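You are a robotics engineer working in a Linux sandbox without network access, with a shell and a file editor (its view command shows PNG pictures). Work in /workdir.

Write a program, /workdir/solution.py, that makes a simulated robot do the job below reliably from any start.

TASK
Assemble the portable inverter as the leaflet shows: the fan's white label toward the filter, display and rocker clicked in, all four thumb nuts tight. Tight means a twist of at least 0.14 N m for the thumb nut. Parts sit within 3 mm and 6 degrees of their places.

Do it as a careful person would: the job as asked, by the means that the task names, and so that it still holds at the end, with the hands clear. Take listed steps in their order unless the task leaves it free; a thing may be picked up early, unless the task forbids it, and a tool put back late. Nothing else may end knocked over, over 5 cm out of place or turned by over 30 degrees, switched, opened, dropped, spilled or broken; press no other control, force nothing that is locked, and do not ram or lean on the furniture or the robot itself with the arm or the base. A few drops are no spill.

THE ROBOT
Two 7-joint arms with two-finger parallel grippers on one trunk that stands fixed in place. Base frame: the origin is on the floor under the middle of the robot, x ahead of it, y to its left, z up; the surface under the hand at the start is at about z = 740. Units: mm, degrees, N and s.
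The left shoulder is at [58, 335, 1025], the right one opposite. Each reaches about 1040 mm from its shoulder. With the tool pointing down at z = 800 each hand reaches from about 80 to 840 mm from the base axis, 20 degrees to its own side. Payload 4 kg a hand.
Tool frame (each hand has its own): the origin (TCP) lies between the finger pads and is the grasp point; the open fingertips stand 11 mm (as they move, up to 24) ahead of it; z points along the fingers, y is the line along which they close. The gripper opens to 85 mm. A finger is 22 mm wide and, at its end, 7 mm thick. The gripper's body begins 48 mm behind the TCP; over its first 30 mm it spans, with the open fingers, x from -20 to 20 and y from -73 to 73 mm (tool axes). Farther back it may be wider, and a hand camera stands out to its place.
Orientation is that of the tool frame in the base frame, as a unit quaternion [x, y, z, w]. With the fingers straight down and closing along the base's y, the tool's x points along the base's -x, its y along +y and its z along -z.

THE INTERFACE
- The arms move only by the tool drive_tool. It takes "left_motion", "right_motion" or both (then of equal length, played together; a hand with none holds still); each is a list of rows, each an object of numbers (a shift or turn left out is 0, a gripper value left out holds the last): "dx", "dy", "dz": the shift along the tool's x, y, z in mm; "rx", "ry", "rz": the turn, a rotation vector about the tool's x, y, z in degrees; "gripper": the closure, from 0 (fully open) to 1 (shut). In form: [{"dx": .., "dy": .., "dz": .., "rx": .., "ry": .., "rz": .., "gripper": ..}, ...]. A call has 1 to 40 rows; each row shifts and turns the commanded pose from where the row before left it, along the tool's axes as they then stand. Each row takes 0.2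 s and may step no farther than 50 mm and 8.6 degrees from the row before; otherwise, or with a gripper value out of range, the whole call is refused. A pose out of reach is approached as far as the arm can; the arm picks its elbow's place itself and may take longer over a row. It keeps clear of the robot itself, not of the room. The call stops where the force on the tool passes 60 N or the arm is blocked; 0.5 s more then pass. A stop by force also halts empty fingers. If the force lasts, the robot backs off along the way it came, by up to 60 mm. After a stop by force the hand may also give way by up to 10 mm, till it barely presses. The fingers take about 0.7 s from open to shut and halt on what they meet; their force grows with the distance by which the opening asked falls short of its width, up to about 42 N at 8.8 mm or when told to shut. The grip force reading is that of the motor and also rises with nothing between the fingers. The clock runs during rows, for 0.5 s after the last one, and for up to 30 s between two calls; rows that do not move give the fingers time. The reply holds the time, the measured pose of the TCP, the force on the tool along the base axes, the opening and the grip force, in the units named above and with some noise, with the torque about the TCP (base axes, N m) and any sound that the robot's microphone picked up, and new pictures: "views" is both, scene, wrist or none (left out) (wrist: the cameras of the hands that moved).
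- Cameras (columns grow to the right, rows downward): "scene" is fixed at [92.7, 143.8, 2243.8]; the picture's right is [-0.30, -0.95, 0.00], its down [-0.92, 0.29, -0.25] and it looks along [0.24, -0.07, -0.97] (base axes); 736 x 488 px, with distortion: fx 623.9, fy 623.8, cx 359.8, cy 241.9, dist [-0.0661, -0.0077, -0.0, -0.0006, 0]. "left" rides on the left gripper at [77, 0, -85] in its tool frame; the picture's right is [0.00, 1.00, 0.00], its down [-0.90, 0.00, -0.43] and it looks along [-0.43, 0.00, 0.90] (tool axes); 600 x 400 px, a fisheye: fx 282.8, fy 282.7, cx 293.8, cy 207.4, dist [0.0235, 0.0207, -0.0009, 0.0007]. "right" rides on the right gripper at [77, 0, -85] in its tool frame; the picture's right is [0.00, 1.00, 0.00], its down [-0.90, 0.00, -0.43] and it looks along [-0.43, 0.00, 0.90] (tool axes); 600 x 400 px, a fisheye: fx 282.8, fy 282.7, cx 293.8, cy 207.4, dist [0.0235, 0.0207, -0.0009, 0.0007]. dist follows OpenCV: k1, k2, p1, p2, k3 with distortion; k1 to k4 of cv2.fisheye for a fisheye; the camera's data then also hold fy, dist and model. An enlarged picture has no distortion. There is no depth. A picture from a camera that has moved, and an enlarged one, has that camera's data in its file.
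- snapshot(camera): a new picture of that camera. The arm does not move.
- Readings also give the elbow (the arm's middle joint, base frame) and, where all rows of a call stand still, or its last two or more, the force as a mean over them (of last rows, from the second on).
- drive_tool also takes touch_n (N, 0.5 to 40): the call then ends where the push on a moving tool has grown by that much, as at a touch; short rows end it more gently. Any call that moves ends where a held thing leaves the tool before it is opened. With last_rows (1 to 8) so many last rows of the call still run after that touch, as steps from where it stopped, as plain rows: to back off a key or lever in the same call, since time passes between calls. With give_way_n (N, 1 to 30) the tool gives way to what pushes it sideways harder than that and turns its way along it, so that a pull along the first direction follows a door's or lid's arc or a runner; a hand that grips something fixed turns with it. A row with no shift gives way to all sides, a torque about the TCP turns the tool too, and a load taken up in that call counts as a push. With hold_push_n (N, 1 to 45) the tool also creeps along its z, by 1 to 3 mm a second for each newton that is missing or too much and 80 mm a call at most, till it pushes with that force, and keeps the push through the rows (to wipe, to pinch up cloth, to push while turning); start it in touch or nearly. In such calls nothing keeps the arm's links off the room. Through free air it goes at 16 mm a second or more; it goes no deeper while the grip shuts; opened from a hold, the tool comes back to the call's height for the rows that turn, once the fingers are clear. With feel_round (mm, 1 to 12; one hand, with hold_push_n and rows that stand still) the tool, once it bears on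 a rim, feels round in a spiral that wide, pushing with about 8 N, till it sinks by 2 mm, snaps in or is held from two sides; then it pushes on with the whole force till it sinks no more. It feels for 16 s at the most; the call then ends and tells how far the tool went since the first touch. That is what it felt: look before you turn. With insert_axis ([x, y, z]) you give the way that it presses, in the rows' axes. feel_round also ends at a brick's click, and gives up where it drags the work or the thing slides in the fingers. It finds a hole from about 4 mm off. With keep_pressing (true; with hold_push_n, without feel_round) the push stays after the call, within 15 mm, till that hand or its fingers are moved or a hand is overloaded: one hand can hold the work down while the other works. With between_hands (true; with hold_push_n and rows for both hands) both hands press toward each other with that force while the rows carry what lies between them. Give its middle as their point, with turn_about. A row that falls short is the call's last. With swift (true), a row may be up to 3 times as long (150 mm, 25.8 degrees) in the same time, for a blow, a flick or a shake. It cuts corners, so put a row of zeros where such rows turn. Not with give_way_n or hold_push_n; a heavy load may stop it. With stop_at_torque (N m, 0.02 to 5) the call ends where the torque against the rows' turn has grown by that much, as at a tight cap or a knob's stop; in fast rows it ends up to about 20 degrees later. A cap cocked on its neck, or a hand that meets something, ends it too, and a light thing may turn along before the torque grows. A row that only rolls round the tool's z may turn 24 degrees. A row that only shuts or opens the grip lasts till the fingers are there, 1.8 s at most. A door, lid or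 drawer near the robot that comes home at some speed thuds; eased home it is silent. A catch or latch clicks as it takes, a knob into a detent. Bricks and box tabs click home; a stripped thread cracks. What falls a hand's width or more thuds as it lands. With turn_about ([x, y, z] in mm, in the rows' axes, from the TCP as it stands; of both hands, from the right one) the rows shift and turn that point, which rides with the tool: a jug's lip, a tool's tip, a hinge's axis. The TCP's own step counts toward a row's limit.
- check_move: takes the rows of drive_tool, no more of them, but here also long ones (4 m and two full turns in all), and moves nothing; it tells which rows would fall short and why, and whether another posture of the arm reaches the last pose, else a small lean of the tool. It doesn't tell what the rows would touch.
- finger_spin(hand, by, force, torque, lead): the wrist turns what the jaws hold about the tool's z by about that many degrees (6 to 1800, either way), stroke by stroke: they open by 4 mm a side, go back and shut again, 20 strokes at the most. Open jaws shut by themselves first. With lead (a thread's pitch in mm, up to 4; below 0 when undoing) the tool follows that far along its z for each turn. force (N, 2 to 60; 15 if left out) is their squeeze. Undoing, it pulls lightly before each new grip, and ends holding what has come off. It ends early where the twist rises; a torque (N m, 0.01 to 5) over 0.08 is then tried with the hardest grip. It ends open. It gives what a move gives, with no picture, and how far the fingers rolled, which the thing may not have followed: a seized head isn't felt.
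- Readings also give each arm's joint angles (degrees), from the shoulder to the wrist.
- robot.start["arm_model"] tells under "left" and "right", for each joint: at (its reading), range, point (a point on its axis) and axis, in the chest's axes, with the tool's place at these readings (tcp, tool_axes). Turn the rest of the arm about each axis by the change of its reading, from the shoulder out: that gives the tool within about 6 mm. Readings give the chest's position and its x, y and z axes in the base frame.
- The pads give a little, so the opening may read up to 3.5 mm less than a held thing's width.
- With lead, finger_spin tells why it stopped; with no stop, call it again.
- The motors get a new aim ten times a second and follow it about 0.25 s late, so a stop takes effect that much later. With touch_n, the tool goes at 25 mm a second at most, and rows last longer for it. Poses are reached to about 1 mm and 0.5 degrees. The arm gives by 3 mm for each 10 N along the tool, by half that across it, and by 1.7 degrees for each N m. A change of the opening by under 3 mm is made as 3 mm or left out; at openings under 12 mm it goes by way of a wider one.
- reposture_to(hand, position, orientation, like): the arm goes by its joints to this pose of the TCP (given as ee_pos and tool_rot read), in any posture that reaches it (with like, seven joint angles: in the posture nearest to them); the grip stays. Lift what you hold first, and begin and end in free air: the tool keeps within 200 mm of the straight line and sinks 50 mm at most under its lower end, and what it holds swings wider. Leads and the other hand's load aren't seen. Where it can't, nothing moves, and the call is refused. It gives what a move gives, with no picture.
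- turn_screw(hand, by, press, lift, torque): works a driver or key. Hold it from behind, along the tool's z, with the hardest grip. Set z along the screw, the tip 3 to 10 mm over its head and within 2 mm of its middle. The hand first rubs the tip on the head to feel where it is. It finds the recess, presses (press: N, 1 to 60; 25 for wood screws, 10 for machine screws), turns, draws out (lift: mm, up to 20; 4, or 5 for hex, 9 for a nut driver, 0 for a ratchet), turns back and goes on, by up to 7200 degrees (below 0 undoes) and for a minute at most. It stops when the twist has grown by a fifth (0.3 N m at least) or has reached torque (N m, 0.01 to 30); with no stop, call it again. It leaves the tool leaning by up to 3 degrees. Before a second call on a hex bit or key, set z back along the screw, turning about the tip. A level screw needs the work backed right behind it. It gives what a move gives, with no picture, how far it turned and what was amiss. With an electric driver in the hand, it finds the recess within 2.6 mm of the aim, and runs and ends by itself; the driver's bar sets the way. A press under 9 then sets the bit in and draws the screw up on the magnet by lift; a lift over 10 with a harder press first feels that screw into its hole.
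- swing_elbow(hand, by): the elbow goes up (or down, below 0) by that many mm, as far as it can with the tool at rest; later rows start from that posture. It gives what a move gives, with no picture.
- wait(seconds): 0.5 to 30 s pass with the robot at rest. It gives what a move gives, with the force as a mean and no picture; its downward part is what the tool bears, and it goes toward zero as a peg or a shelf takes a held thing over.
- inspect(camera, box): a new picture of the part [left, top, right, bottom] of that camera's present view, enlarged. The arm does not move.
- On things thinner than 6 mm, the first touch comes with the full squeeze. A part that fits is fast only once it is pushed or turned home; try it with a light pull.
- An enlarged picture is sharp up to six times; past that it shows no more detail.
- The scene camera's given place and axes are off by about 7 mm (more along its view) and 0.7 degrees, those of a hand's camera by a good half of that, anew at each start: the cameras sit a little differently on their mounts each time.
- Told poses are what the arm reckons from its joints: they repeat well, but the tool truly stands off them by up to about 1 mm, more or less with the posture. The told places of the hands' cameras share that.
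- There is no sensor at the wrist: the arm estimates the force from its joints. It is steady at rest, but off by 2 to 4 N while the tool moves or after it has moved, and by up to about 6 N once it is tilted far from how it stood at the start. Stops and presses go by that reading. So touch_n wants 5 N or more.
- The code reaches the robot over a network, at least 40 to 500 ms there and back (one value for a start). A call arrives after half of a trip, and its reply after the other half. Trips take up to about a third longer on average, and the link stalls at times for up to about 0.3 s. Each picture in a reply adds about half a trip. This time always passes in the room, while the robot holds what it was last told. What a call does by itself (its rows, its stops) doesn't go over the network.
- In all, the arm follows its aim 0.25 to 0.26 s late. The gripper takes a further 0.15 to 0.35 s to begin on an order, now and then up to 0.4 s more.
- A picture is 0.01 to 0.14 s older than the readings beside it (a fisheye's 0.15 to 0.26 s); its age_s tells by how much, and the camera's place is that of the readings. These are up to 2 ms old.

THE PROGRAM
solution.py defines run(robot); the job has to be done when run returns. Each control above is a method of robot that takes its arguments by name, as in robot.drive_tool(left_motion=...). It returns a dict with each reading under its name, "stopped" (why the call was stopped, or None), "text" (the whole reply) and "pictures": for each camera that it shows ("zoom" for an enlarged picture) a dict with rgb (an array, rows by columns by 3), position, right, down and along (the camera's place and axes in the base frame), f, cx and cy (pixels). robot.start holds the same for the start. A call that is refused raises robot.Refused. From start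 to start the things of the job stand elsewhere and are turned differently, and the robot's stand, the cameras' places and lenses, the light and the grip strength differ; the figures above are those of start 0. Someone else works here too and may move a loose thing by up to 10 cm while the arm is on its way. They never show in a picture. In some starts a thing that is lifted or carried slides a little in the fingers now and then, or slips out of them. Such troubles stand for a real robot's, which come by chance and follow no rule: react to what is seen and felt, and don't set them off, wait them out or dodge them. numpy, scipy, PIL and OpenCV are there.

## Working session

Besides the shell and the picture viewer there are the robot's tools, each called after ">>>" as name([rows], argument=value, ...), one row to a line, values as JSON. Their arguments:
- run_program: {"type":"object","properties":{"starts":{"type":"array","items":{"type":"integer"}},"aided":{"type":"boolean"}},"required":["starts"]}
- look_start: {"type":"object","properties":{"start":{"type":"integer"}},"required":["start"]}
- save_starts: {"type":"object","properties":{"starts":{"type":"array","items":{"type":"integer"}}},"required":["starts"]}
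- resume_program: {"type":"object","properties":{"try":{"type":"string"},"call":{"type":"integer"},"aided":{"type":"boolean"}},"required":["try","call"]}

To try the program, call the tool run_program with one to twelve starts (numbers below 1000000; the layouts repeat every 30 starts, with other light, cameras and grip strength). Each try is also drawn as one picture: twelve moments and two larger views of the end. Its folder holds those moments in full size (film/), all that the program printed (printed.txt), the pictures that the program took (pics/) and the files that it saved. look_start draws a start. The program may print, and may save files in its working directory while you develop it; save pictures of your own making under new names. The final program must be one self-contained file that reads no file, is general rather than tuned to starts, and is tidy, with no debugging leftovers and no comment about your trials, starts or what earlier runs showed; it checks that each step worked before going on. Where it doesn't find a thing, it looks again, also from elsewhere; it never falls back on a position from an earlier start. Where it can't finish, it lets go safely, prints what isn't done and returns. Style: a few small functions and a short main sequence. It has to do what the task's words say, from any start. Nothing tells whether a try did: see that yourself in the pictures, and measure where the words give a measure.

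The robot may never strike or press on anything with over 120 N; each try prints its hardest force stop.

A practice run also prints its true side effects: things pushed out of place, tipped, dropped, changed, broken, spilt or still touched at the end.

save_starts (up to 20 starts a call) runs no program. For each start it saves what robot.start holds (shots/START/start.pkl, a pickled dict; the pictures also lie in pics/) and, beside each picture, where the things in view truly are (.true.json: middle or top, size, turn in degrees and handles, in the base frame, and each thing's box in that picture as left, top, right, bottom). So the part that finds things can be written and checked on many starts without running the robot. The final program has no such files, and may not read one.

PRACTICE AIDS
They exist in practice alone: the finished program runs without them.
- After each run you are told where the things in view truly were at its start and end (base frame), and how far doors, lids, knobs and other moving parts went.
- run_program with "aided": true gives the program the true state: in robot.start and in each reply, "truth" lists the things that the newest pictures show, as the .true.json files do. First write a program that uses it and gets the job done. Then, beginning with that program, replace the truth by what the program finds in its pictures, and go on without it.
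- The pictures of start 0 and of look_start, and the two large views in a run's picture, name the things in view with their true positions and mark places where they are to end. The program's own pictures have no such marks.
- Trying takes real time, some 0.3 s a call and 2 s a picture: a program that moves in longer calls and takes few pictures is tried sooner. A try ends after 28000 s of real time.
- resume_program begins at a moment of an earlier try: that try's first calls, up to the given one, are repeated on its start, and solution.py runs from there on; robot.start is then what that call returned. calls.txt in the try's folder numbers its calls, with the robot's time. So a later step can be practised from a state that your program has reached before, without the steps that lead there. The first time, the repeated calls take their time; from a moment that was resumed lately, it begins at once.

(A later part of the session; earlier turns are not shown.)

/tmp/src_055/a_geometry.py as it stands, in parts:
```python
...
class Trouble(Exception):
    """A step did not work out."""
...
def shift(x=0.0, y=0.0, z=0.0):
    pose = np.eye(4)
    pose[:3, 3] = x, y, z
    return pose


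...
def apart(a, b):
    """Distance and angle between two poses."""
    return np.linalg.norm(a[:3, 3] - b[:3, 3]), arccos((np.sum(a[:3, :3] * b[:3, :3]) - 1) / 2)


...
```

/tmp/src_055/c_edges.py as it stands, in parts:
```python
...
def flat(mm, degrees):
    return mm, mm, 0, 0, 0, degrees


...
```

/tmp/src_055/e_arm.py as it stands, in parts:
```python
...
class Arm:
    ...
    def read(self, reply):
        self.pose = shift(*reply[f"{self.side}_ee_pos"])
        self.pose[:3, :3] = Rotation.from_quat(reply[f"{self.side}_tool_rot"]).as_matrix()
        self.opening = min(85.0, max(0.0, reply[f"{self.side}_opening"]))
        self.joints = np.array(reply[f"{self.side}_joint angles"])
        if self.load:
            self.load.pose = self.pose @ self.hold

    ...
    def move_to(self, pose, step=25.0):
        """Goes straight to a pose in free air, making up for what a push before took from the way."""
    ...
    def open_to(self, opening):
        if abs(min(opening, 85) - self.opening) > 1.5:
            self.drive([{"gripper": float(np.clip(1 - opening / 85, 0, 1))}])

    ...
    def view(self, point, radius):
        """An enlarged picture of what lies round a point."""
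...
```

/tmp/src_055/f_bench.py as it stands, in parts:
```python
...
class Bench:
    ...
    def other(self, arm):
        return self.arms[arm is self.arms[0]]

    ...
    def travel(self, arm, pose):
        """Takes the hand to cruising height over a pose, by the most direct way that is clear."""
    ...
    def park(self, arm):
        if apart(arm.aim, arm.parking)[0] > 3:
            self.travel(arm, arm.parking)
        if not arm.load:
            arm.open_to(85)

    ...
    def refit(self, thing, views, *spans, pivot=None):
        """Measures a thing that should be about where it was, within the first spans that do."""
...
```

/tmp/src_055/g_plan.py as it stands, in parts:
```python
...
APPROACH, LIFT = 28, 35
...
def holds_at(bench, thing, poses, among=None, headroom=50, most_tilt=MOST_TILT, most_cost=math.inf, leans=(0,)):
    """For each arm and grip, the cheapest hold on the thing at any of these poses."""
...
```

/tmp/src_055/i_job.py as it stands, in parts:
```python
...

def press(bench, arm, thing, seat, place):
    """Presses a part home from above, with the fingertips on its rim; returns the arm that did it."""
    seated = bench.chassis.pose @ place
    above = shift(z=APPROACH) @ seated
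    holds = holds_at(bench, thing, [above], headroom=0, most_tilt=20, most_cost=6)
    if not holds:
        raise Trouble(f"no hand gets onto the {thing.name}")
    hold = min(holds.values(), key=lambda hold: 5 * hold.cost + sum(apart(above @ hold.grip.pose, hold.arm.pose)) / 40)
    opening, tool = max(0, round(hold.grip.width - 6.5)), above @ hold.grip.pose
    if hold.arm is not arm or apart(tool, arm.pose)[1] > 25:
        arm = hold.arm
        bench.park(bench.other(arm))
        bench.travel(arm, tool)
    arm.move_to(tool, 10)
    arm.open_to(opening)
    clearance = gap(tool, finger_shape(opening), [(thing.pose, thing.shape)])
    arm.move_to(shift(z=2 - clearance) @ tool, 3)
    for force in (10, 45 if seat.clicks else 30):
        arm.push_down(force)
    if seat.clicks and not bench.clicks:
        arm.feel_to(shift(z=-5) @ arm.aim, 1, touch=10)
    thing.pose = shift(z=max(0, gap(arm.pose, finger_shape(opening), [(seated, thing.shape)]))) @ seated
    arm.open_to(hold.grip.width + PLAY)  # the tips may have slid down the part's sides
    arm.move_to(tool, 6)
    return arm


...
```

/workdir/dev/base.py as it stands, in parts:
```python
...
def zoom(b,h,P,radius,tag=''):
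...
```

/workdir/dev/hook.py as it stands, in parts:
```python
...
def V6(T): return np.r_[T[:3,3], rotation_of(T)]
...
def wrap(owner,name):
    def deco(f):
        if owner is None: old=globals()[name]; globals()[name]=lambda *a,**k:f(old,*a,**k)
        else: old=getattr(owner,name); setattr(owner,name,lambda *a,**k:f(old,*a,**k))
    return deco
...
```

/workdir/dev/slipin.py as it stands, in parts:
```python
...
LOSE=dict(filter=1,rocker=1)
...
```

View /workdir/runs/056_start438/film.png

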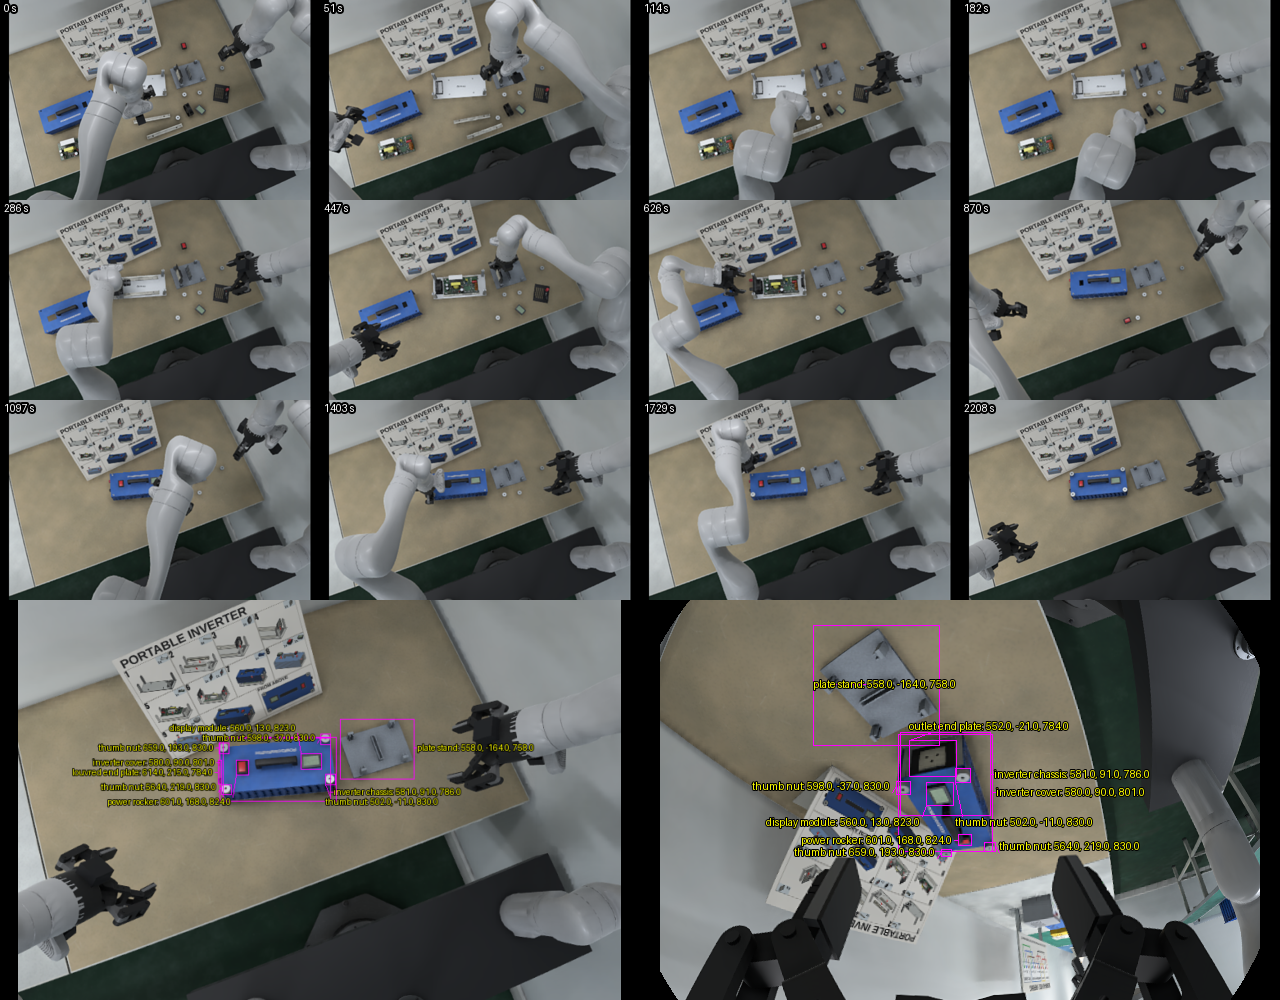

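```bash
cd /workdir && cat runs/056_start430/printed.txt | head; awk '{$1="";$2="";$3="";print}' runs/056_start430/calls.txt | sort | uniq -c | head; for s in 430 431 432 433 434 435 436 437 438 439; do echo $s $(grep -c finger_spin runs/056_start$s/calls.txt); done
```

```text
Trouble: the louvre is not where it should be
The inverter is assembled.
    283    drive_tool
     16    finger_spin
    175    inspect
     67    reposture_to
    175    wait
430 16
431 16
432 16
433 16
434 16
435 16
436 16
437 16
438 16
439 16
```

View /tmp/a.png

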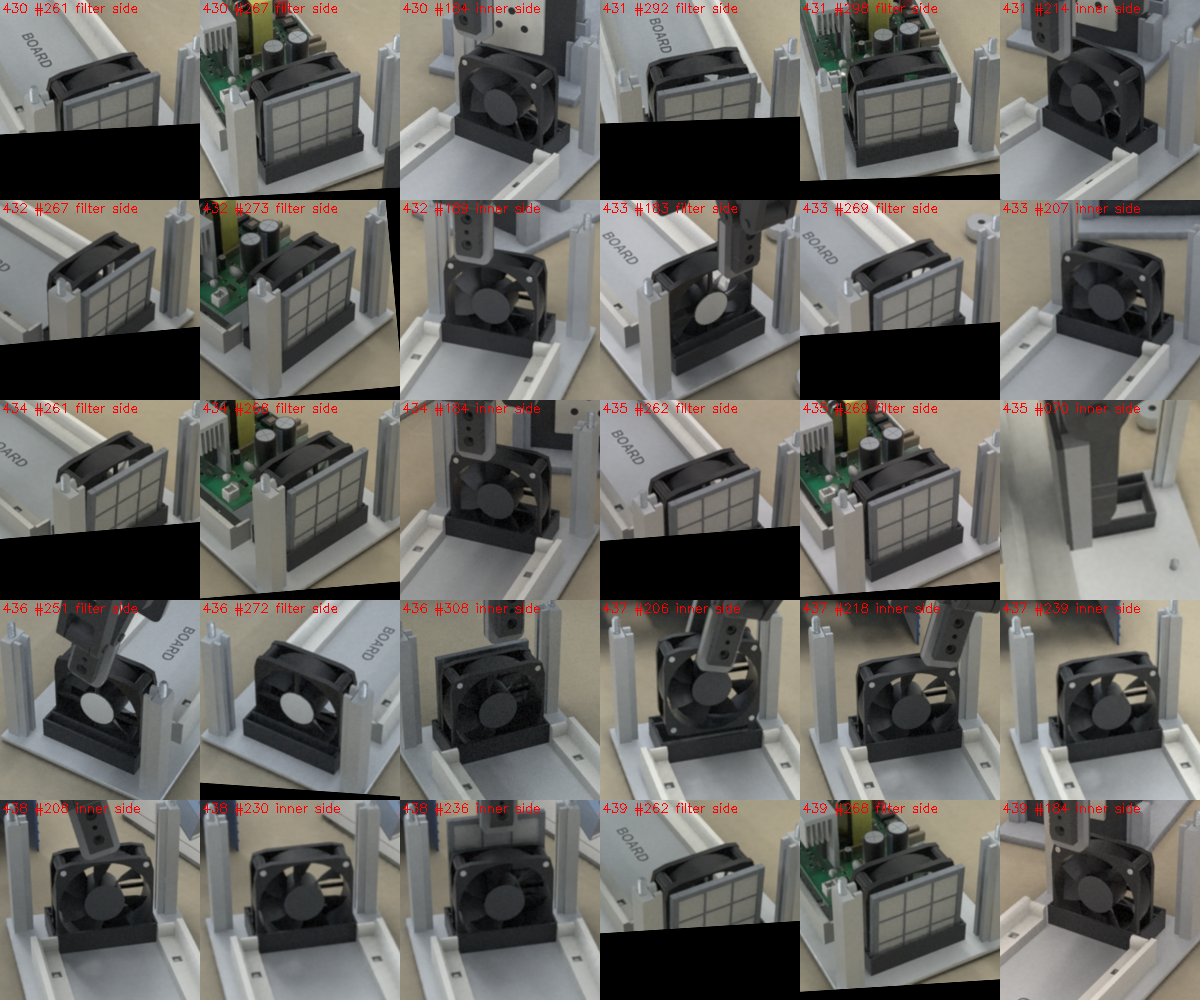

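```bash
cd /workdir && awk '$2>820 && $2<1400 && $4!="wait"{printf "%s:%s:%s  ", $1,int($2),substr($4,1,3)}' runs/056_start438/calls.txt | fold -w 220 | head -30
```

```text
483:825:rep  484:827:dri  485:831:rep  487:833:ins  488:835:dri  489:837:dri  491:838:ins  492:840:dri  493:844:rep  494:846:dri  495:850:rep  496:855:rep  497:856:rep  499:858:ins  500:861:rep  502:862:ins  503:865:rep 
 505:866:ins  506:869:rep  507:871:rep  509:873:ins  510:876:rep  512:877:ins  513:880:rep  515:881:ins  516:884:rep  517:893:rep  519:895:ins  521:897:ins  522:903:rep  524:904:ins  526:906:ins  527:912:rep  529:913:ins
  531:915:ins  532:936:rep  533:940:rep  534:947:rep  536:949:ins  537:950:dri  538:952:dri  540:954:ins  541:955:dri  542:957:dri  543:959:dri  544:961:dri  545:963:dri  546:966:rep  548:968:ins  550:970:ins  552:971:in
s  553:973:dri  554:975:dri  556:977:ins  558:979:ins  559:980:dri  560:982:dri  561:983:dri  562:985:dri  563:988:dri  564:1005:dri  566:1006:ins  568:1008:ins  569:1011:dri  570:1013:dri  571:1016:dri  572:1017:dri  57
3:1018:dri  575:1020:ins  577:1022:ins  578:1024:dri  579:1025:rep  580:1026:dri  581:1028:dri  582:1030:dri  583:1032:dri  584:1034:dri  585:1037:dri  586:1039:dri  587:1040:dri  588:1042:dri  590:1043:ins  592:1045:ins
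  593:1048:dri  594:1049:rep  596:1050:ins  597:1052:dri  598:1054:dri  600:1055:ins  601:1057:dri  602:1059:dri  603:1060:dri  605:1062:ins  606:1064:dri  608:1066:ins  609:1069:dri  610:1071:dri  611:1072:dri  612:1073
:dri  613:1077:rep  614:1078:dri  615:1082:rep  616:1087:rep  617:1088:rep  619:1090:ins  620:1092:rep  622:1094:ins  623:1096:rep  625:1098:ins  626:1101:rep  627:1103:rep  629:1104:ins  630:1107:rep  632:1109:ins  633:
1111:rep  635:1113:ins  636:1116:rep  637:1122:rep  638:1136:rep  639:1137:dri  640:1139:dri  641:1141:dri  642:1143:dri  643:1146:dri  644:1148:dri  645:1150:dri  646:1151:dri  647:1153:dri  649:1154:ins  651:1156:ins  
652:1159:dri  653:1162:rep  655:1163:ins  656:1165:dri  657:1167:dri  659:1169:ins  660:1170:dri  661:1172:dri  662:1174:dri  663:1176:dri  664:1178:dri  665:1181:rep  667:1182:ins  669:1184:ins  671:1186:ins  673:1188:i
ns  674:1190:dri  675:1191:dri  677:1193:ins  679:1195:ins  680:1196:dri  681:1198:dri  682:1199:dri  683:1200:dri  684:1260:fin  685:1332:fin  686:1384:fin  687:1396:fin  688:1397:dri  689:1399:dri  
```

```bash
cd /workdir && cat > /tmp/m.py <<'E'
import cv2,numpy as np,glob,os
def tile(r,ns):
    out=[]
    for n in ns:
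        f=f'runs/{r}/pics/{n:03d}_zoom.png'
        im=cv2.resize(cv2.imread(f),(250,250),interpolation=cv2.INTER_AREA); im=(255*(im/255)**0.75).astype('u1')
        cv2.putText(im,f'{r[-3:]} #{n}',(2,14),0,0.5,(0,255,255),1); out.append(im)
    return out
ns=sorted(int(os.path.basename(f).split('_')[0]) for f in glob.glob('runs/056_start435/pics/*zoom.png'))
t=tile('056_start435',[n for n in ns if 168<=n<=215][:10])+tile('056_start438',[556,566,568,575,590,600,605,608,649,651])
t+=[np.zeros((250,250,3),'u1')]*(-len(t)%5)
cv2.imwrite('/tmp/b.png',np.vstack([np.hstack(t[i:i+5]) for i in range(0,len(t),5)]))
E
python /tmp/m.py
```

```text
[ WARN:0@0.106] global loadsave.cpp:275 findDecoder imread_('runs/056_start438/pics/556_zoom.png'): can't open/read file: check file path/integrity
Traceback (most recent call last):
  File "/tmp/m.py", line 10, in <module>
    t=tile('056_start435',[n for n in ns if 168<=n<=215][:10])+tile('056_start438',[556,566,568,575,590,600,605,608,649,651])
                                                               ~~~~^^^^^^^^^^^^^^^^^^^^^^^^^^^^^^^^^^^^^^^^^^^^^^^^^^^^^^^^^^
  File "/tmp/m.py", line 6, in tile
    im=cv2.resize(cv2.imread(f),(250,250),interpolation=cv2.INTER_AREA); im=(255*(im/255)**0.75).astype('u1')
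cv2.error: OpenCV(4.12.0) /io/opencv/modules/imgproc/src/resize.cpp:4208: error: (-215:Assertion failed) !ssize.empty() in function 'resize'
```

View /tmp/b.png

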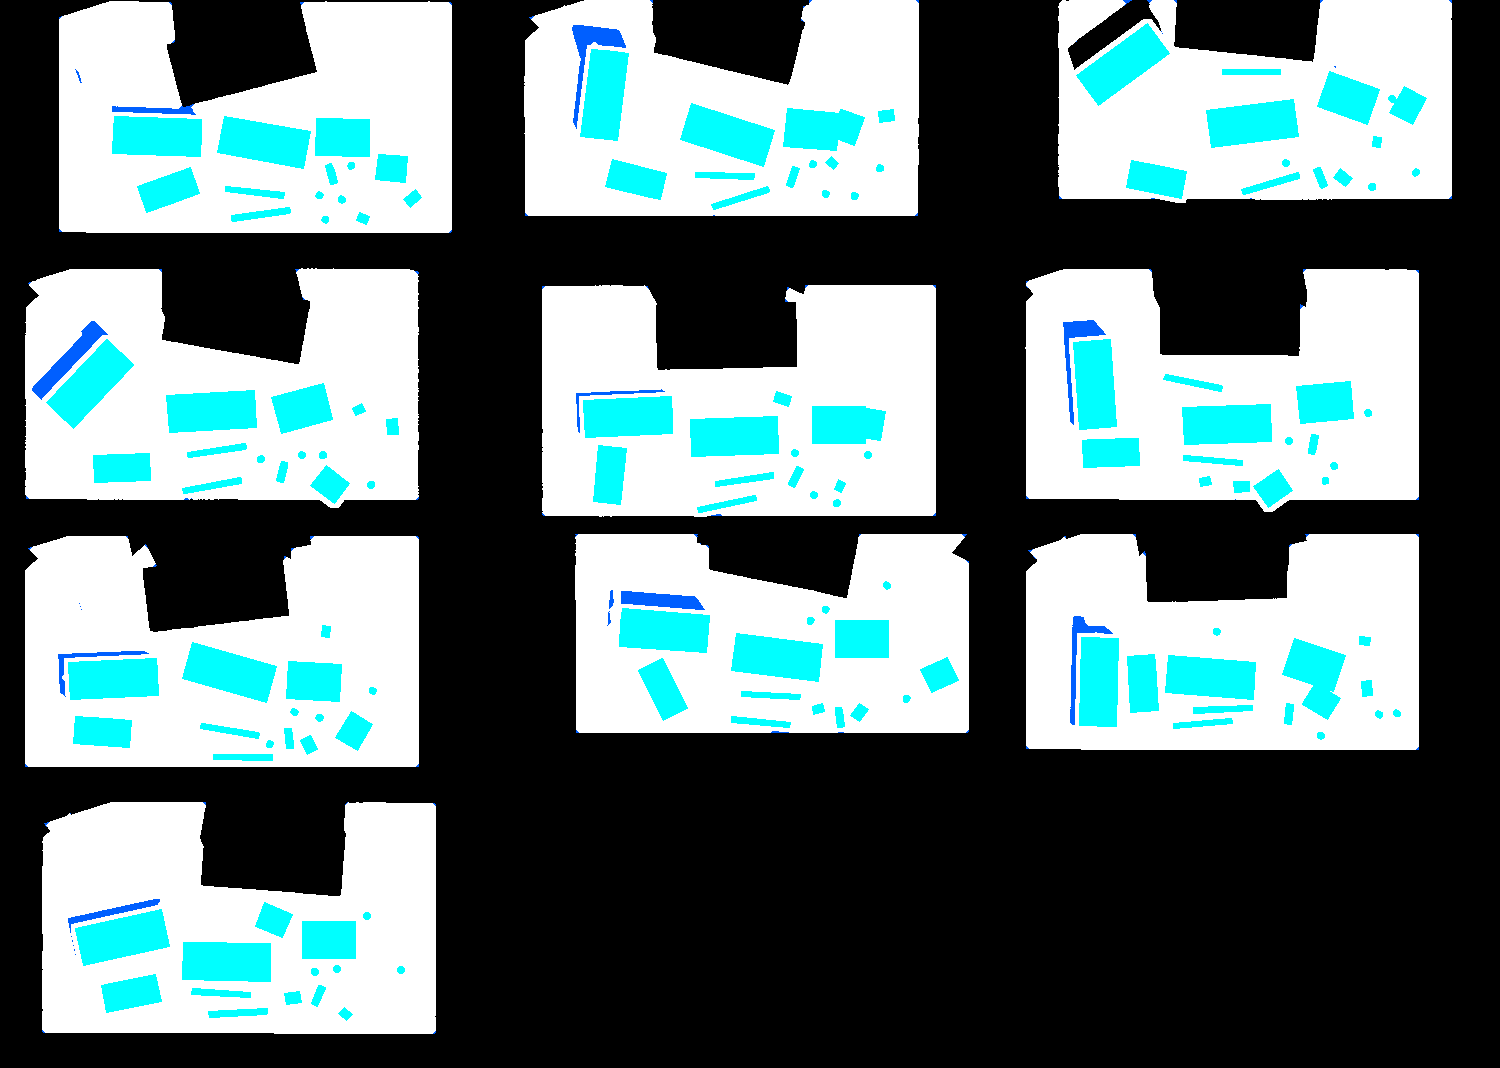

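```bash
cd /workdir && cat > /tmp/m.py <<'E'
import cv2,numpy as np,glob,os
def pics(r):
    fs=sorted(glob.glob(f'runs/{r}/pics/*zoom.png'),key=lambda f:int(os.path.basename(f).split('_')[0]))
    calls=[int(l.split()[0]) for l in open(f'runs/{r}/calls.txt') if 'inspect' in l]
    print(r,len(fs),len(calls)); return dict(zip(calls,fs))
def tile(r,pick):
    out=[]
    for n,f in pics(r).items():
        if not pick(n): continue
        im=cv2.resize(cv2.imread(f),(250,250),interpolation=cv2.INTER_AREA); im=(255*(im/255)**0.75).astype('u1')
        cv2.putText(im,f'{r[-3:]} call {n}',(2,14),0,0.5,(0,255,255),1); out.append(im)
    return out
t=tile('056_start435',lambda n:168<=n<=215)[:10]+tile('056_start438',lambda n:n in [556,566,568,575,590,600,605,608,649,651])
t+=[np.zeros((250,250,3),'u1')]*(-len(t)%5)
cv2.imwrite('/tmp/c56.png',np.vstack([np.hstack(t[i:i+5]) for i in range(0,len(t),5)]))
E
python /tmp/m.py && ls -l /tmp/c56.png
```

```text
056_start435 232 232
056_start438 203 203
-rw-r--r-- 1 agent agent 1747640 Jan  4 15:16 /tmp/c56.png
```

View /tmp/c56.png

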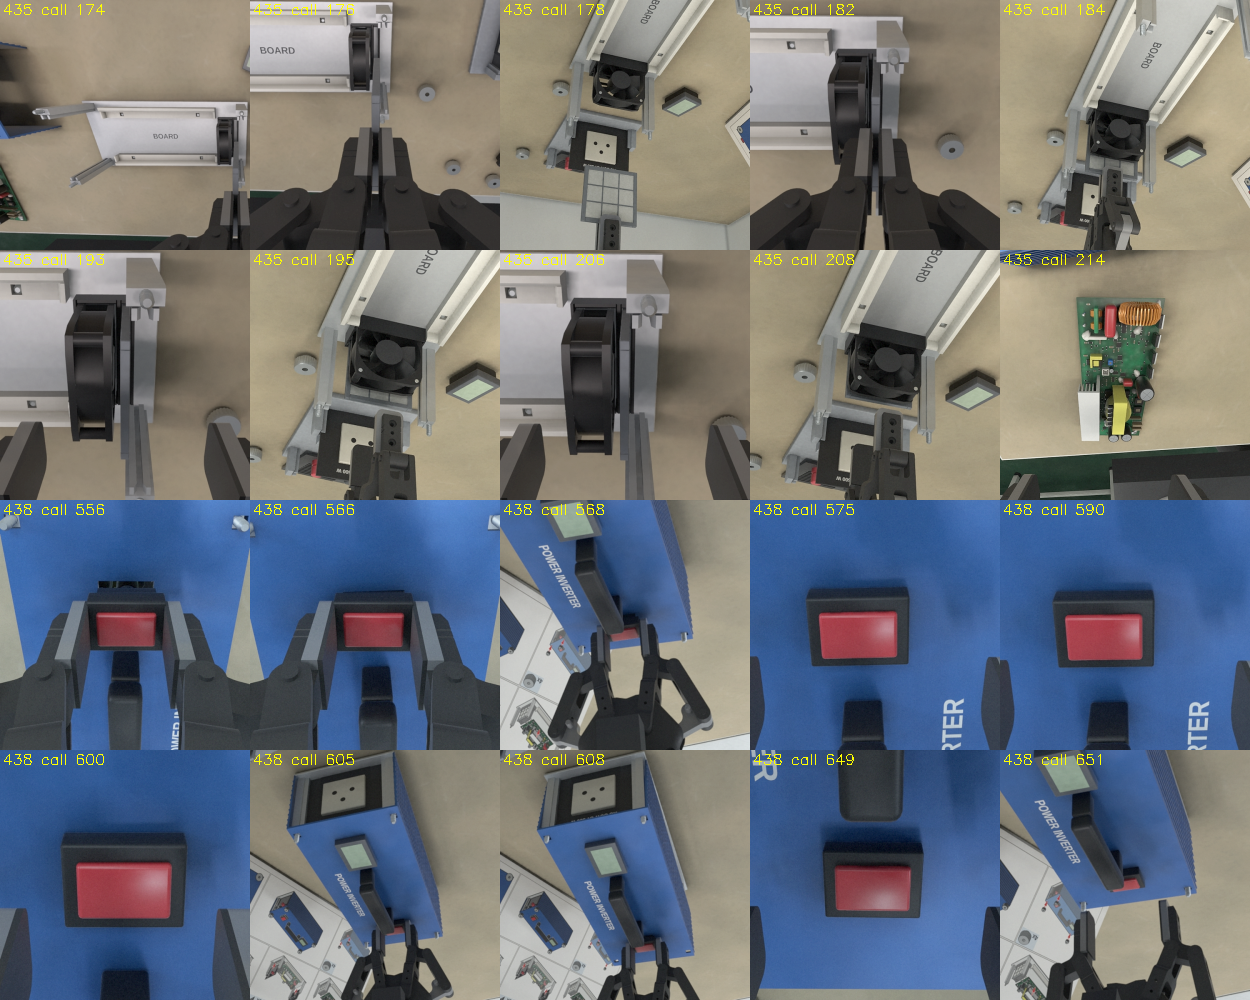

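```bash
cd /workdir && for s in 430 432; do n=$(grep -m1 finger_spin runs/056_start$s/calls.txt | cut -d' ' -f1); echo $s first spin $n; awk -v n=$n '{d=$2-p;p=$2} $1>n-130 && $1<=n && $4!="wait"{printf "%s:%s%.1f ", $1,substr($4,1,1),d}' runs/056_start$s/calls.txt | fold -w 220; echo; done; cat dev/slipin.py; cat dev/fast.py | head -40; sed -n 1,80p dev/hook.py
```

```text
430 first spin 572
444:i0.1 446:i0.1 447:d1.5 448:d2.0 449:d3.8 450:d2.2 451:d1.2 452:d1.2 453:d1.4 455:i0.1 457:i0.1 458:d1.8 459:r3.1 460:d1.2 461:r3.4 462:d1.1 464:i0.3 465:d1.6 466:d1.6 468:i0.1 469:d1.0 470:d2.0 471:d1.4 472:d1.6 473:
d1.7 474:d1.2 475:r4.8 477:i0.1 479:i0.1 481:i0.1 482:d1.9 483:d1.4 485:i0.1 487:i0.1 488:d1.4 489:d2.0 490:d0.8 491:d1.6 492:d2.2 493:d2.1 494:d2.1 495:d1.0 496:d1.4 498:i0.1 500:i0.1 501:d2.0 502:r8.5 504:i0.1 505:d1.6
 506:d1.8 508:i0.1 509:d1.1 510:d2.0 511:d1.6 512:d1.6 513:d1.6 514:r4.6 516:i0.1 518:i0.1 520:i0.1 521:d1.9 522:d1.4 524:i0.1 526:i0.1 527:d1.4 528:d2.0 529:d0.8 530:d1.6 531:d2.2 532:d1.9 533:d1.6 534:d1.0 535:d1.4 537
:i0.1 539:i0.1 540:d2.4 541:r2.0 543:i0.1 544:d1.5 545:d1.8 547:i0.1 548:d1.0 549:d2.0 550:d1.4 551:d1.6 552:d1.6 553:r2.1 555:i0.1 557:i0.1 559:i0.1 561:i0.1 562:d1.7 563:d1.2 565:i0.1 567:i0.1 568:d1.3 569:d1.8 570:d0.
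9 571:d0.7 572:f61.9 
432 first spin 511
382:d4.2 383:d1.4 385:i0.2 387:i0.2 388:d1.5 389:d2.0 390:d3.8 391:d2.3 392:d1.2 393:d1.3 394:d1.2 396:i0.2 398:i0.1 399:d2.0 400:r8.1 401:d1.2 402:r3.0 404:i0.2 405:d1.7 406:d1.6 408:i0.1 409:d1.2 410:d2.0 411:d1.4 412:
d1.7 413:d1.7 414:r4.6 416:i0.1 418:i0.1 420:i0.2 421:d1.8 422:d1.4 424:i0.1 426:i0.1 427:d1.4 428:d2.0 429:d0.9 430:d1.6 431:d2.2 432:d1.9 433:d1.8 434:d1.2 435:d1.4 437:i0.1 439:i0.1 440:d2.0 441:r6.7 443:i0.2 444:d1.4
 445:d1.9 447:i0.1 448:d1.1 449:d2.1 450:d1.4 451:d1.6 452:d1.6 453:r2.4 455:i0.1 457:i0.1 459:i0.2 460:d1.8 461:d1.5 463:i0.1 465:i0.1 466:d1.5 467:d2.0 468:d0.8 469:d1.7 470:d2.2 471:d2.3 472:d2.1 473:d1.0 474:d1.5 476
:i0.1 478:i0.1 479:d3.3 480:r2.4 482:i0.2 483:d1.6 484:d1.8 486:i0.2 487:d1.2 488:d2.0 489:d1.2 490:d1.7 491:d1.6 492:r3.1 494:i0.2 496:i0.1 498:i0.2 500:i0.2 501:d1.8 502:d1.1 504:i0.1 506:i0.2 507:d1.5 508:d1.9 509:d0.
8 510:d0.9 511:f61.4 

# practice only: lets a part go once it is lined up, or loses it once it is seated
Dev.left={}; Dev.lost={}
SLIPS=dict(cover=1,display=1)
LOSE=dict(filter=1,rocker=1)
LAST=10
@wrap(None,'lower')
def _(old,b,arm,seat,place):
    i=[s is seat for s in SEATS].index(True); thing=arm.load
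    if Dev.left.setdefault(i,SLIPS.get(seat.name,0))<=0 or i==1: return old(b,arm,seat,place)
    Dev.left[i]-=1
    print('DROP',thing.name,thing.centre); arm.load=None; thing.lose(); pickle.dump(thing.last,open(f'last_{Dev.n}.pkl','wb')); arm.open_to(arm.opening+7)
    raise Trouble(f'the {thing.name} was let fall')
@wrap(None,'press_home')
def _(old,b,arm,thing,seat,place):
    ok=old(b,arm,thing,seat,place)
    if not ok or Dev.lost.setdefault(seat.name,LOSE.get(seat.name,0))<=0: return ok
    Dev.lost[seat.name]-=1; print('DROP seated',thing.name)
    raise Trouble(f'the {thing.name} was lost from view')
@wrap(None,'dropped_in')
def _(old,b,thing,seat):
    n=Dev.n; r=old(b,thing,seat)
    if Dev.n>n: print('DROPPED IN',thing.name,r)
    return r
@wrap(None,'persist')
def _(old,b,step,tries=7):
    Dev.k+=1
    return old(b,step,tries) and Dev.k<LAST

# nuts are only started
def screw_down(arm,h):
    arm.load=None; arm.call("finger_spin", hand=arm.side, by=170, lead=0.8, torque=TWIST)
@wrap(None,'seat_error')
def _(old,b,arm,thing,place):
    e=old(b,arm,thing,place); return (e[0],e[1]-5*(thing.name=='nut'))


# ======================= DEV HOOKS
import sys, os, time, pickle, traceback, re
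np.set_printoptions(precision=2, suppress=True, linewidth=200)
def V6(T): return np.r_[T[:3,3], rotation_of(T)]
class Dev: limit=1800; n=0; t=0; bench=None; k=0; truth={}; close=[]; drawn={}
class Spy:
    def __init__(s, robot): s.r=robot; s.start=robot.start; s.Refused=robot.Refused
    def __getattr__(s, name):
        def call(**k):
            if time.time()-Dev.t0>Dev.limit: raise RuntimeError('out of practice time')
            r=getattr(s.r,name)(**k); Dev.n+=1; Dev.t=r.get('time_s',Dev.t)
            h=k.get('hand') or ('left' if 'left_motion' in k else 'right' if 'right_motion' in k else None)
            extra=' | '.join(l for l in r['text'].split('\n') if l and not re.match(r'(time_s|left_|right_|chest|\w+ joints allow)',l))
            if 'heard' in r['text']: print('HEARD',repr(r.get('heard')),[x for x in r if not x.startswith(('left','right'))])
            if h:
                rows=k.get(h+'_motion'); o={a:b for a,b in k.items() if not a.endswith('motion') and a not in('hand','position','orientation','like')}
                print(f"  #{Dev.n} t={Dev.t} {name[:6]} {h[0]} {len(rows) if rows else ''} {o or ''} p={r[h+'_ee_pos']} F={r[h+'_contact_force']} op={r[h+'_opening']}/{r[h+'_grasp_force']}", np.round(r[h+'_joint angles']).astype(int) if name[0] in 'rf' else '', 'STOP '+r['stopped'] if r['stopped'] else '', extra[:300])
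            elif name=='wait' and 'sound' in r['text']: print('  wait',extra[:200])
            return r
        return call
def overlay(view,items,g=0.7,others=()):
    im=np.ascontiguousarray((255*(view.image[...,::-1]/255)**g).astype('u1'))
    for k,(pose,shape) in enumerate(items):
        P,W=marks_from(view,shape,pose); s=visible_marks(view,shape,pose,others)
        a=view.project(P[s]); t=unit(view.project(P[s]+0.1*W[s])-a)
        for u,v in zip(a,t): cv2.line(im,tuple(((u-2.5*v)*16).astype(int)),tuple(((u+2.5*v)*16).astype(int)),[(0,0,255),(0,255,0),(255,0,255),(0,255,255)][k%4],1,cv2.LINE_AA,4)
    return np.ascontiguousarray(im[::-1,::-1])
def wrap(owner,name):
    def deco(f):
        if owner is None: old=globals()[name]; globals()[name]=lambda *a,**k:f(old,*a,**k)
        else: old=getattr(owner,name); setattr(owner,name,lambda *a,**k:f(old,*a,**k))
    return deco
@wrap(Arm,'inspect')
def _(old,arm,*a,**k):
    v=old(arm,*a,**k); v.n=Dev.n
    with open('views.pkl','ab') as f: pickle.dump(dict(n=Dev.n,side=arm.side,pose=v.pose,f=v.focal,c=v.centre,tint=v.table_tint,tool=arm.pose,opening=arm.opening,err=arm.mount_error,box=a[0]),f)
    return v
@wrap(None,'fit')
def _(old,views,shape,pose,spans,others=(),pivot=None):
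    f=old(views,shape,pose,spans,others,pivot); who=sys._getframe(2).f_code.co_name
    if who not in('recognise','mount_error','<listcomp>'):
        name=next((t.name for t in Dev.bench.things if t.shape is shape),'?'); m=shift(*shape.middle)
        print(f"  FIT {who} {name} v{[v.n for v in views]} s={f.support:.2f} c={likeness(views,shape,f.pose,others):.2f} n={[int(visible_marks(v,shape,f.pose,others).sum()) for v in views]} d={V6(inverse(pose@m)@f.pose@m)}")
        for v in views: 
            if f.support>Dev.drawn.get((v.n,name),-1): Dev.drawn[v.n,name]=f.support; cv2.imwrite(f'ov/{v.n:03d}_{name}.jpg',overlay(v,[(f.pose,shape)],others=others))
        with open('fits.pkl','ab') as o: pickle.dump(dict(name=name,views=[(v.n,v.pose,np.packbits(v.open>0)) for v in views],pose=pose,spans=spans,who=who,pivot=pivot,found=f.pose,others=[(p,s.boxes) for p,s in others]),o)
    return f
@wrap(Bench,'check')
def _(old,b,thing,views,pose,*a):
    f=old(b,thing,views,pose,*a); print(f"   check {thing.name} {apply(f.pose,thing.shape.middle).round()} {f.support:.2f}"); return f
@wrap(Bench,'hunt')
def _(old,b,thing,views):
    print('HUNT',thing.name,Dev.n); pickle.dump(state(b),open(f'hunt_{Dev.n}.pkl','wb')); p=old(b,thing,views); print('HUNTED',thing.name,None if p is None else (apply(p,thing.shape.middle).round(),p[2,:3])); 
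    for v in Dev.close: cv2.imwrite(f'ov/{v.n:03d}_hunt.jpg',overlay(v,[] if p is None else [(p,thing.shape)]))
    Dev.close.clear(); return p
@wrap(Bench,'close_views')
def _(old,b,arm,point,*a):
    print('CLOSE',arm.side,point,Dev.n); v=old(b,arm,point,*a); Dev.close+=v[-1]*int(arm.mount_error[:3,3].any()); return v
@wrap(None,'mount_error')
def _(old,*a):
    try: e=old(*a); print('MOUNT',V6(e)); return e
    finally: print('MOUNTINFO',getattr(mount_error,'info',None))
@wrap(Bench,'__init__')
def _(old,b,robot): old(b,robot); Dev.bench=b
@wrap(Bench,'identify')
def _(old,b,views):
    old(b,views)
    print('SURVEY',Dev.n,'wall',b.wall_y,[(t.name,None if t.pose is None else t.centre.round().astype(int).tolist()) for t in b.things])
    for v in views: cv2.imwrite(f'ov/{v.n:03d}_survey.jpg',overlay(v,b.pairs()))
def state(b):
    return dict(things=[(t.name,t.pose) for t in b.things],bare=b.open_table,inland=b.inland,wall=b.wall_y,room=b.room[0][1].boxes,arms=[dict(mount_error=a.mount_error,table_tint=a.table_tint,parking=a.parking,aim=a.aim,mount=a.mount,joints=a.joints,lens={k:a.lens[k] for k in('f','cx','cy')}) for a in b.arms])
@wrap(None,'mount')
def _(old,b,seat):
    i=[s is seat for s in SEATS].index(True)
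    print(f'== STEP {i} {seat.name} call={Dev.n} t={Dev.t} real={time.time()-Dev.t0:.0f} cpu={time.process_time():.0f}')
    pickle.dump(state(b),open(f'state_{Dev.n}.pkl','wb')); return old(b,seat)
@wrap(None,'fetch')
def _(old,b,thing,*a,**k):
```

```bash
cd /workdir && python - <<'E'
p='src/i_job.py'; s=open(p).read()
a=s.index('def press(bench'); b=s.index('    arm.move_to(tool, 10)\n    arm.open_to(opening)')
new='''def press(bench, arm, thing, seat, place):
    """Presses a part home from above, with the fingertips on its rim; returns the arm that did it."""
    chassis = bench.chassis
    above = shift(z=APPROACH) @ chassis.pose @ place
    holds = holds_at(bench, thing, [above], headroom=0, most_tilt=20, most_cost=6)
    if not holds:
        raise Trouble(f"no hand gets onto the {thing.name}")
    hold = min(holds.values(), key=lambda hold: 5 * hold.cost + sum(apart(above @ hold.grip.pose, hold.arm.pose)) / 40)
    if hold.arm is not arm or apart(above @ hold.grip.pose, arm.pose)[1] > 25:
        arm = hold.arm
        bench.park(bench.other(arm))
        bench.travel(arm, above @ hold.grip.pose)
        with contextlib.suppress(Trouble):  # a part that was worked in may have dragged the chassis
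            bench.refit(chassis, [arm.view(chassis.centre, 150)], flat(10, 4))
    seated = chassis.pose @ place
    opening, tool = max(0, round(hold.grip.width - 6.5)), shift(z=APPROACH) @ seated @ hold.grip.pose
'''
open(p,'w').write(s[:a]+new+s[b:])
E
diff src/i_job.py /tmp/src_055/i_job.py; awk 'length>120{print FILENAME": "FNR}' src/*.py
cat dev/fast.py dev/mem.py dev/slipin.py > /tmp/y.py
cat >> /tmp/y.py <<'E'

# practice only: the chassis is believed 4.5 mm off once a clicking part is in
SLIPS={}; LOSE=dict(filter=1)
@wrap(None,'lower')
def _(old,b,arm,seat,place):
    r=old(b,arm,seat,place)
    if seat.clicks:
        print('DROP belief',seat.name,V6(b.chassis.pose)); b.chassis.pose=shift(3.5,-2.8)@b.chassis.pose
    return r
E
./build.sh dev /tmp/y.py
```

```text
153,154c153,154
<     chassis = bench.chassis
<     above = shift(z=APPROACH) @ chassis.pose @ place
---
>     seated = bench.chassis.pose @ place
>     above = shift(z=APPROACH) @ seated
159c159,160
<     if hold.arm is not arm or apart(above @ hold.grip.pose, arm.pose)[1] > 25:
---
>     opening, tool = max(0, round(hold.grip.width - 6.5)), above @ hold.grip.pose
>     if hold.arm is not arm or apart(tool, arm.pose)[1] > 25:
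162,166c163
<         bench.travel(arm, above @ hold.grip.pose)
<         with contextlib.suppress(Trouble):  # a part that was worked in may have dragged the chassis
<             bench.refit(chassis, [arm.view(chassis.centre, 150)], flat(10, 4))
<     seated = chassis.pose @ place
<     opening, tool = max(0, round(hold.grip.width - 6.5)), shift(z=APPROACH) @ seated @ hold.grip.pose
---
>         bench.travel(arm, tool)
2427 solution.py
```

>>> run_program(starts=[378,382,387])

```text
start 378: the program ran to its end; ended at 1225 s after 659 calls; force stops 0; side effects: none; picture: runs/057_start378/film.png
truly, at the start (base frame, mm): inverter chassis middle [583.0, 89.0, 786.0], turned 74.0 degrees; board rail middle [409.0, 87.0, 749.0], turned 80.0 degrees; board rail middle [331.0, 51.0, 749.0], turned -91.0 degrees; tested circuit board middle [406.0, 470.0, 764.0], turned -4.0 degrees; case fan middle [385.0, -90.0, 770.0], turned -84.0 degrees; air filter middle [558.0, -164.0, 777.0], turned -93.0 degrees; louvred end plate middle [409.0, -284.0, 750.0], turned -121.0 degrees; outlet end plate middle [560.0, -112.0, 785.0], turned -93.0 degrees; inverter cover middle [565.0, 437.0, 795.0], turned -88.0 degrees; thumb nut middle [449.0, -179.0, 746.0], turned -32.0 degrees; thumb nut middle [370.0, -32.0, 746.0], turned -119.0 degrees; thumb nut middle [466.0, -105.0, 746.0], turned -162.0 degrees; thumb nut middle [529.0, -340.0, 746.0], turned -129.0 degrees; display module middle [367.0, -148.0, 749.0], turned -154.0 degrees; power rocker middle [708.0, -200.0, 751.0], turned 83.0 degrees; plate stand middle [558.0, -164.0, 758.0], turned -93.0 degrees
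truly, at the end (base frame, mm): inverter chassis middle [582.0, 85.0, 786.0], turned 73.0 degrees; board rail middle [543.0, 89.0, 755.0], turned 73.0 degrees; board rail middle [617.0, 66.0, 755.0], turned -107.0 degrees; tested circuit board middle [580.0, 78.0, 778.0], turned -17.0 degrees; case fan middle [610.0, 177.0, 776.0], turned -167.0 degrees; air filter middle [616.0, 193.0, 776.0], turned -107.0 degrees; louvred end plate middle [620.0, 207.0, 784.0], turned 73.0 degrees; outlet end plate middle [548.0, -25.0, 784.0], turned 73.0 degrees; inverter cover middle [581.0, 85.0, 801.0], turned 73.0 degrees; thumb nut middle [449.0, -179.0, 746.0], turned -32.0 degrees; thumb nut middle [370.0, -32.0, 746.0], turned -119.0 degrees; thumb nut middle [466.0, -105.0, 746.0], turned -162.0 degrees; thumb nut middle [529.0, -340.0, 746.0], turned -129.0 degrees; display module middle [558.0, 9.0, 823.0], turned -107.0 degrees; power rocker middle [605.0, 162.0, 824.0], turned -107.0 degrees; plate stand middle [558.0, -164.0, 758.0], turned -93.0 degrees

start 382: the program ran to its end; ended at 976 s after 610 calls; force stops 0; side effects: none; picture: runs/057_start382/film.png
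truly, at the start (base frame, mm): inverter chassis middle [694.0, 166.0, 786.0], turned -75.0 degrees; board rail middle [555.0, 152.0, 749.0], turned -101.0 degrees; board rail middle [475.0, 90.0, 749.0], turned -83.0 degrees; tested circuit board middle [518.0, 401.0, 764.0], turned -171.0 degrees; case fan middle [517.0, -112.0, 770.0], turned -100.0 degrees; air filter middle [694.0, -125.0, 777.0], turned -90.0 degrees; louvred end plate middle [534.0, -376.0, 750.0], turned -148.0 degrees; outlet end plate middle [694.0, -74.0, 785.0], turned -90.0 degrees; inverter cover middle [739.0, 495.0, 795.0], turned -96.0 degrees; thumb nut middle [595.0, -100.0, 746.0], turned 72.0 degrees; thumb nut middle [534.0, -169.0, 746.0], turned 92.0 degrees; thumb nut middle [610.0, -252.0, 746.0], turned 143.0 degrees; thumb nut middle [603.0, -200.0, 746.0], turned -114.0 degrees; display module middle [668.0, -338.0, 749.0], turned 170.0 degrees; power rocker middle [788.0, -51.0, 751.0], turned 131.0 degrees; plate stand middle [694.0, -125.0, 758.0], turned -90.0 degrees
truly, at the end (base frame, mm): inverter chassis middle [660.0, 179.0, 786.0], turned -91.0 degrees; board rail middle [700.0, 186.0, 755.0], turned -91.0 degrees; board rail middle [621.0, 188.0, 755.0], turned 89.0 degrees; tested circuit board middle [661.0, 187.0, 778.0], turned 179.0 degrees; case fan middle [658.0, 83.0, 776.0], turned 33.0 degrees; air filter middle [658.0, 66.0, 776.0], turned -91.0 degrees; louvred end plate middle [658.0, 51.0, 784.0], turned -91.0 degrees; outlet end plate middle [663.0, 295.0, 784.0], turned -91.0 degrees; inverter cover middle [661.0, 179.0, 801.0], turned -91.0 degrees; thumb nut middle [595.0, -100.0, 746.0], turned 72.0 degrees; thumb nut middle [534.0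, -169.0, 746.0], turned 92.0 degrees; thumb nut middle [610.0, -252.0, 746.0], turned 143.0 degrees; thumb nut middle [603.0, -200.0, 746.0], turned -114.0 degrees; display module middle [663.0, 259.0, 823.0], turned -91.0 degrees; power rocker middle [659.0, 99.0, 824.0], turned -92.0 degrees; plate stand middle [694.0, -126.0, 758.0], turned -90.0 degrees

start 387: the program ran to its end; ended at 910 s after 562 calls; force stops 0; side effects: none; picture: runs/057_start387/film.png
truly, at the start (base frame, mm): inverter chassis middle [573.0, 35.0, 786.0], turned 84.0 degrees; board rail middle [685.0, 27.0, 749.0], turned 93.0 degrees; board rail middle [413.0, 43.0, 749.0], turned -93.0 degrees; tested circuit board middle [385.0, 256.0, 764.0], turned 169.0 degrees; case fan middle [421.0, -127.0, 770.0], turned -87.0 degrees; air filter middle [570.0, -220.0, 777.0], turned -70.0 degrees; louvred end plate middle [682.0, -268.0, 754.0], turned -32.0 degrees; outlet end plate middle [552.0, -172.0, 785.0], turned -70.0 degrees; inverter cover middle [621.0, 449.0, 795.0], turned -51.0 degrees; thumb nut middle [459.0, -187.0, 746.0], turned 51.0 degrees; thumb nut middle [361.0, -65.0, 746.0], turned -153.0 degrees; thumb nut middle [568.0, -427.0, 746.0], turned 52.0 degrees; thumb nut middle [525.0, -361.0, 746.0], turned 123.0 degrees; display module middle [374.0, -257.0, 749.0], turned 108.0 degrees; power rocker middle [464.0, 20.0, 751.0], turned -177.0 degrees; plate stand middle [570.0, -220.0, 758.0], turned -70.0 degrees
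truly, at the end (base frame, mm): inverter chassis middle [573.0, 35.0, 786.0], turned 84.0 degrees; board rail middle [612.0, 23.0, 755.0], turned -96.0 degrees; board rail middle [534.0, 30.0, 755.0], turned 84.0 degrees; tested circuit board middle [573.0, 26.0, 778.0], turned -6.0 degrees; case fan middle [583.0, 130.0, 776.0], turned 148.0 degrees; air filter middle [585.0, 146.0, 776.0], turned -96.0 degrees; louvred end plate middle [587.0, 162.0, 784.0], turned 84.0 degrees; outlet end plate middle [562.0, -81.0, 784.0], turned 84.0 degrees; inverter cover middle [573.0, 36.0, 801.0], turned 84.0 degrees; thumb nut middle [459.0, -187.0, 746.0], turned 51.0 degrees; thumb nut middle [361.0, -65.0, 746.0], turned -153.0 degrees; thumb nut middle [568.0, -427.0, 746.0], turned 52.0 degrees; thumb nut middle [525.0, -361.0, 746.0], turned 123.0 degrees; display module middle [565.0, -44.0, 823.0], turned -96.0 degrees; power rocker middle [581.0, 115.0, 824.0], turned -95.0 degrees; plate stand middle [570.0, -220.0, 758.0], turned -70.0 degrees
```

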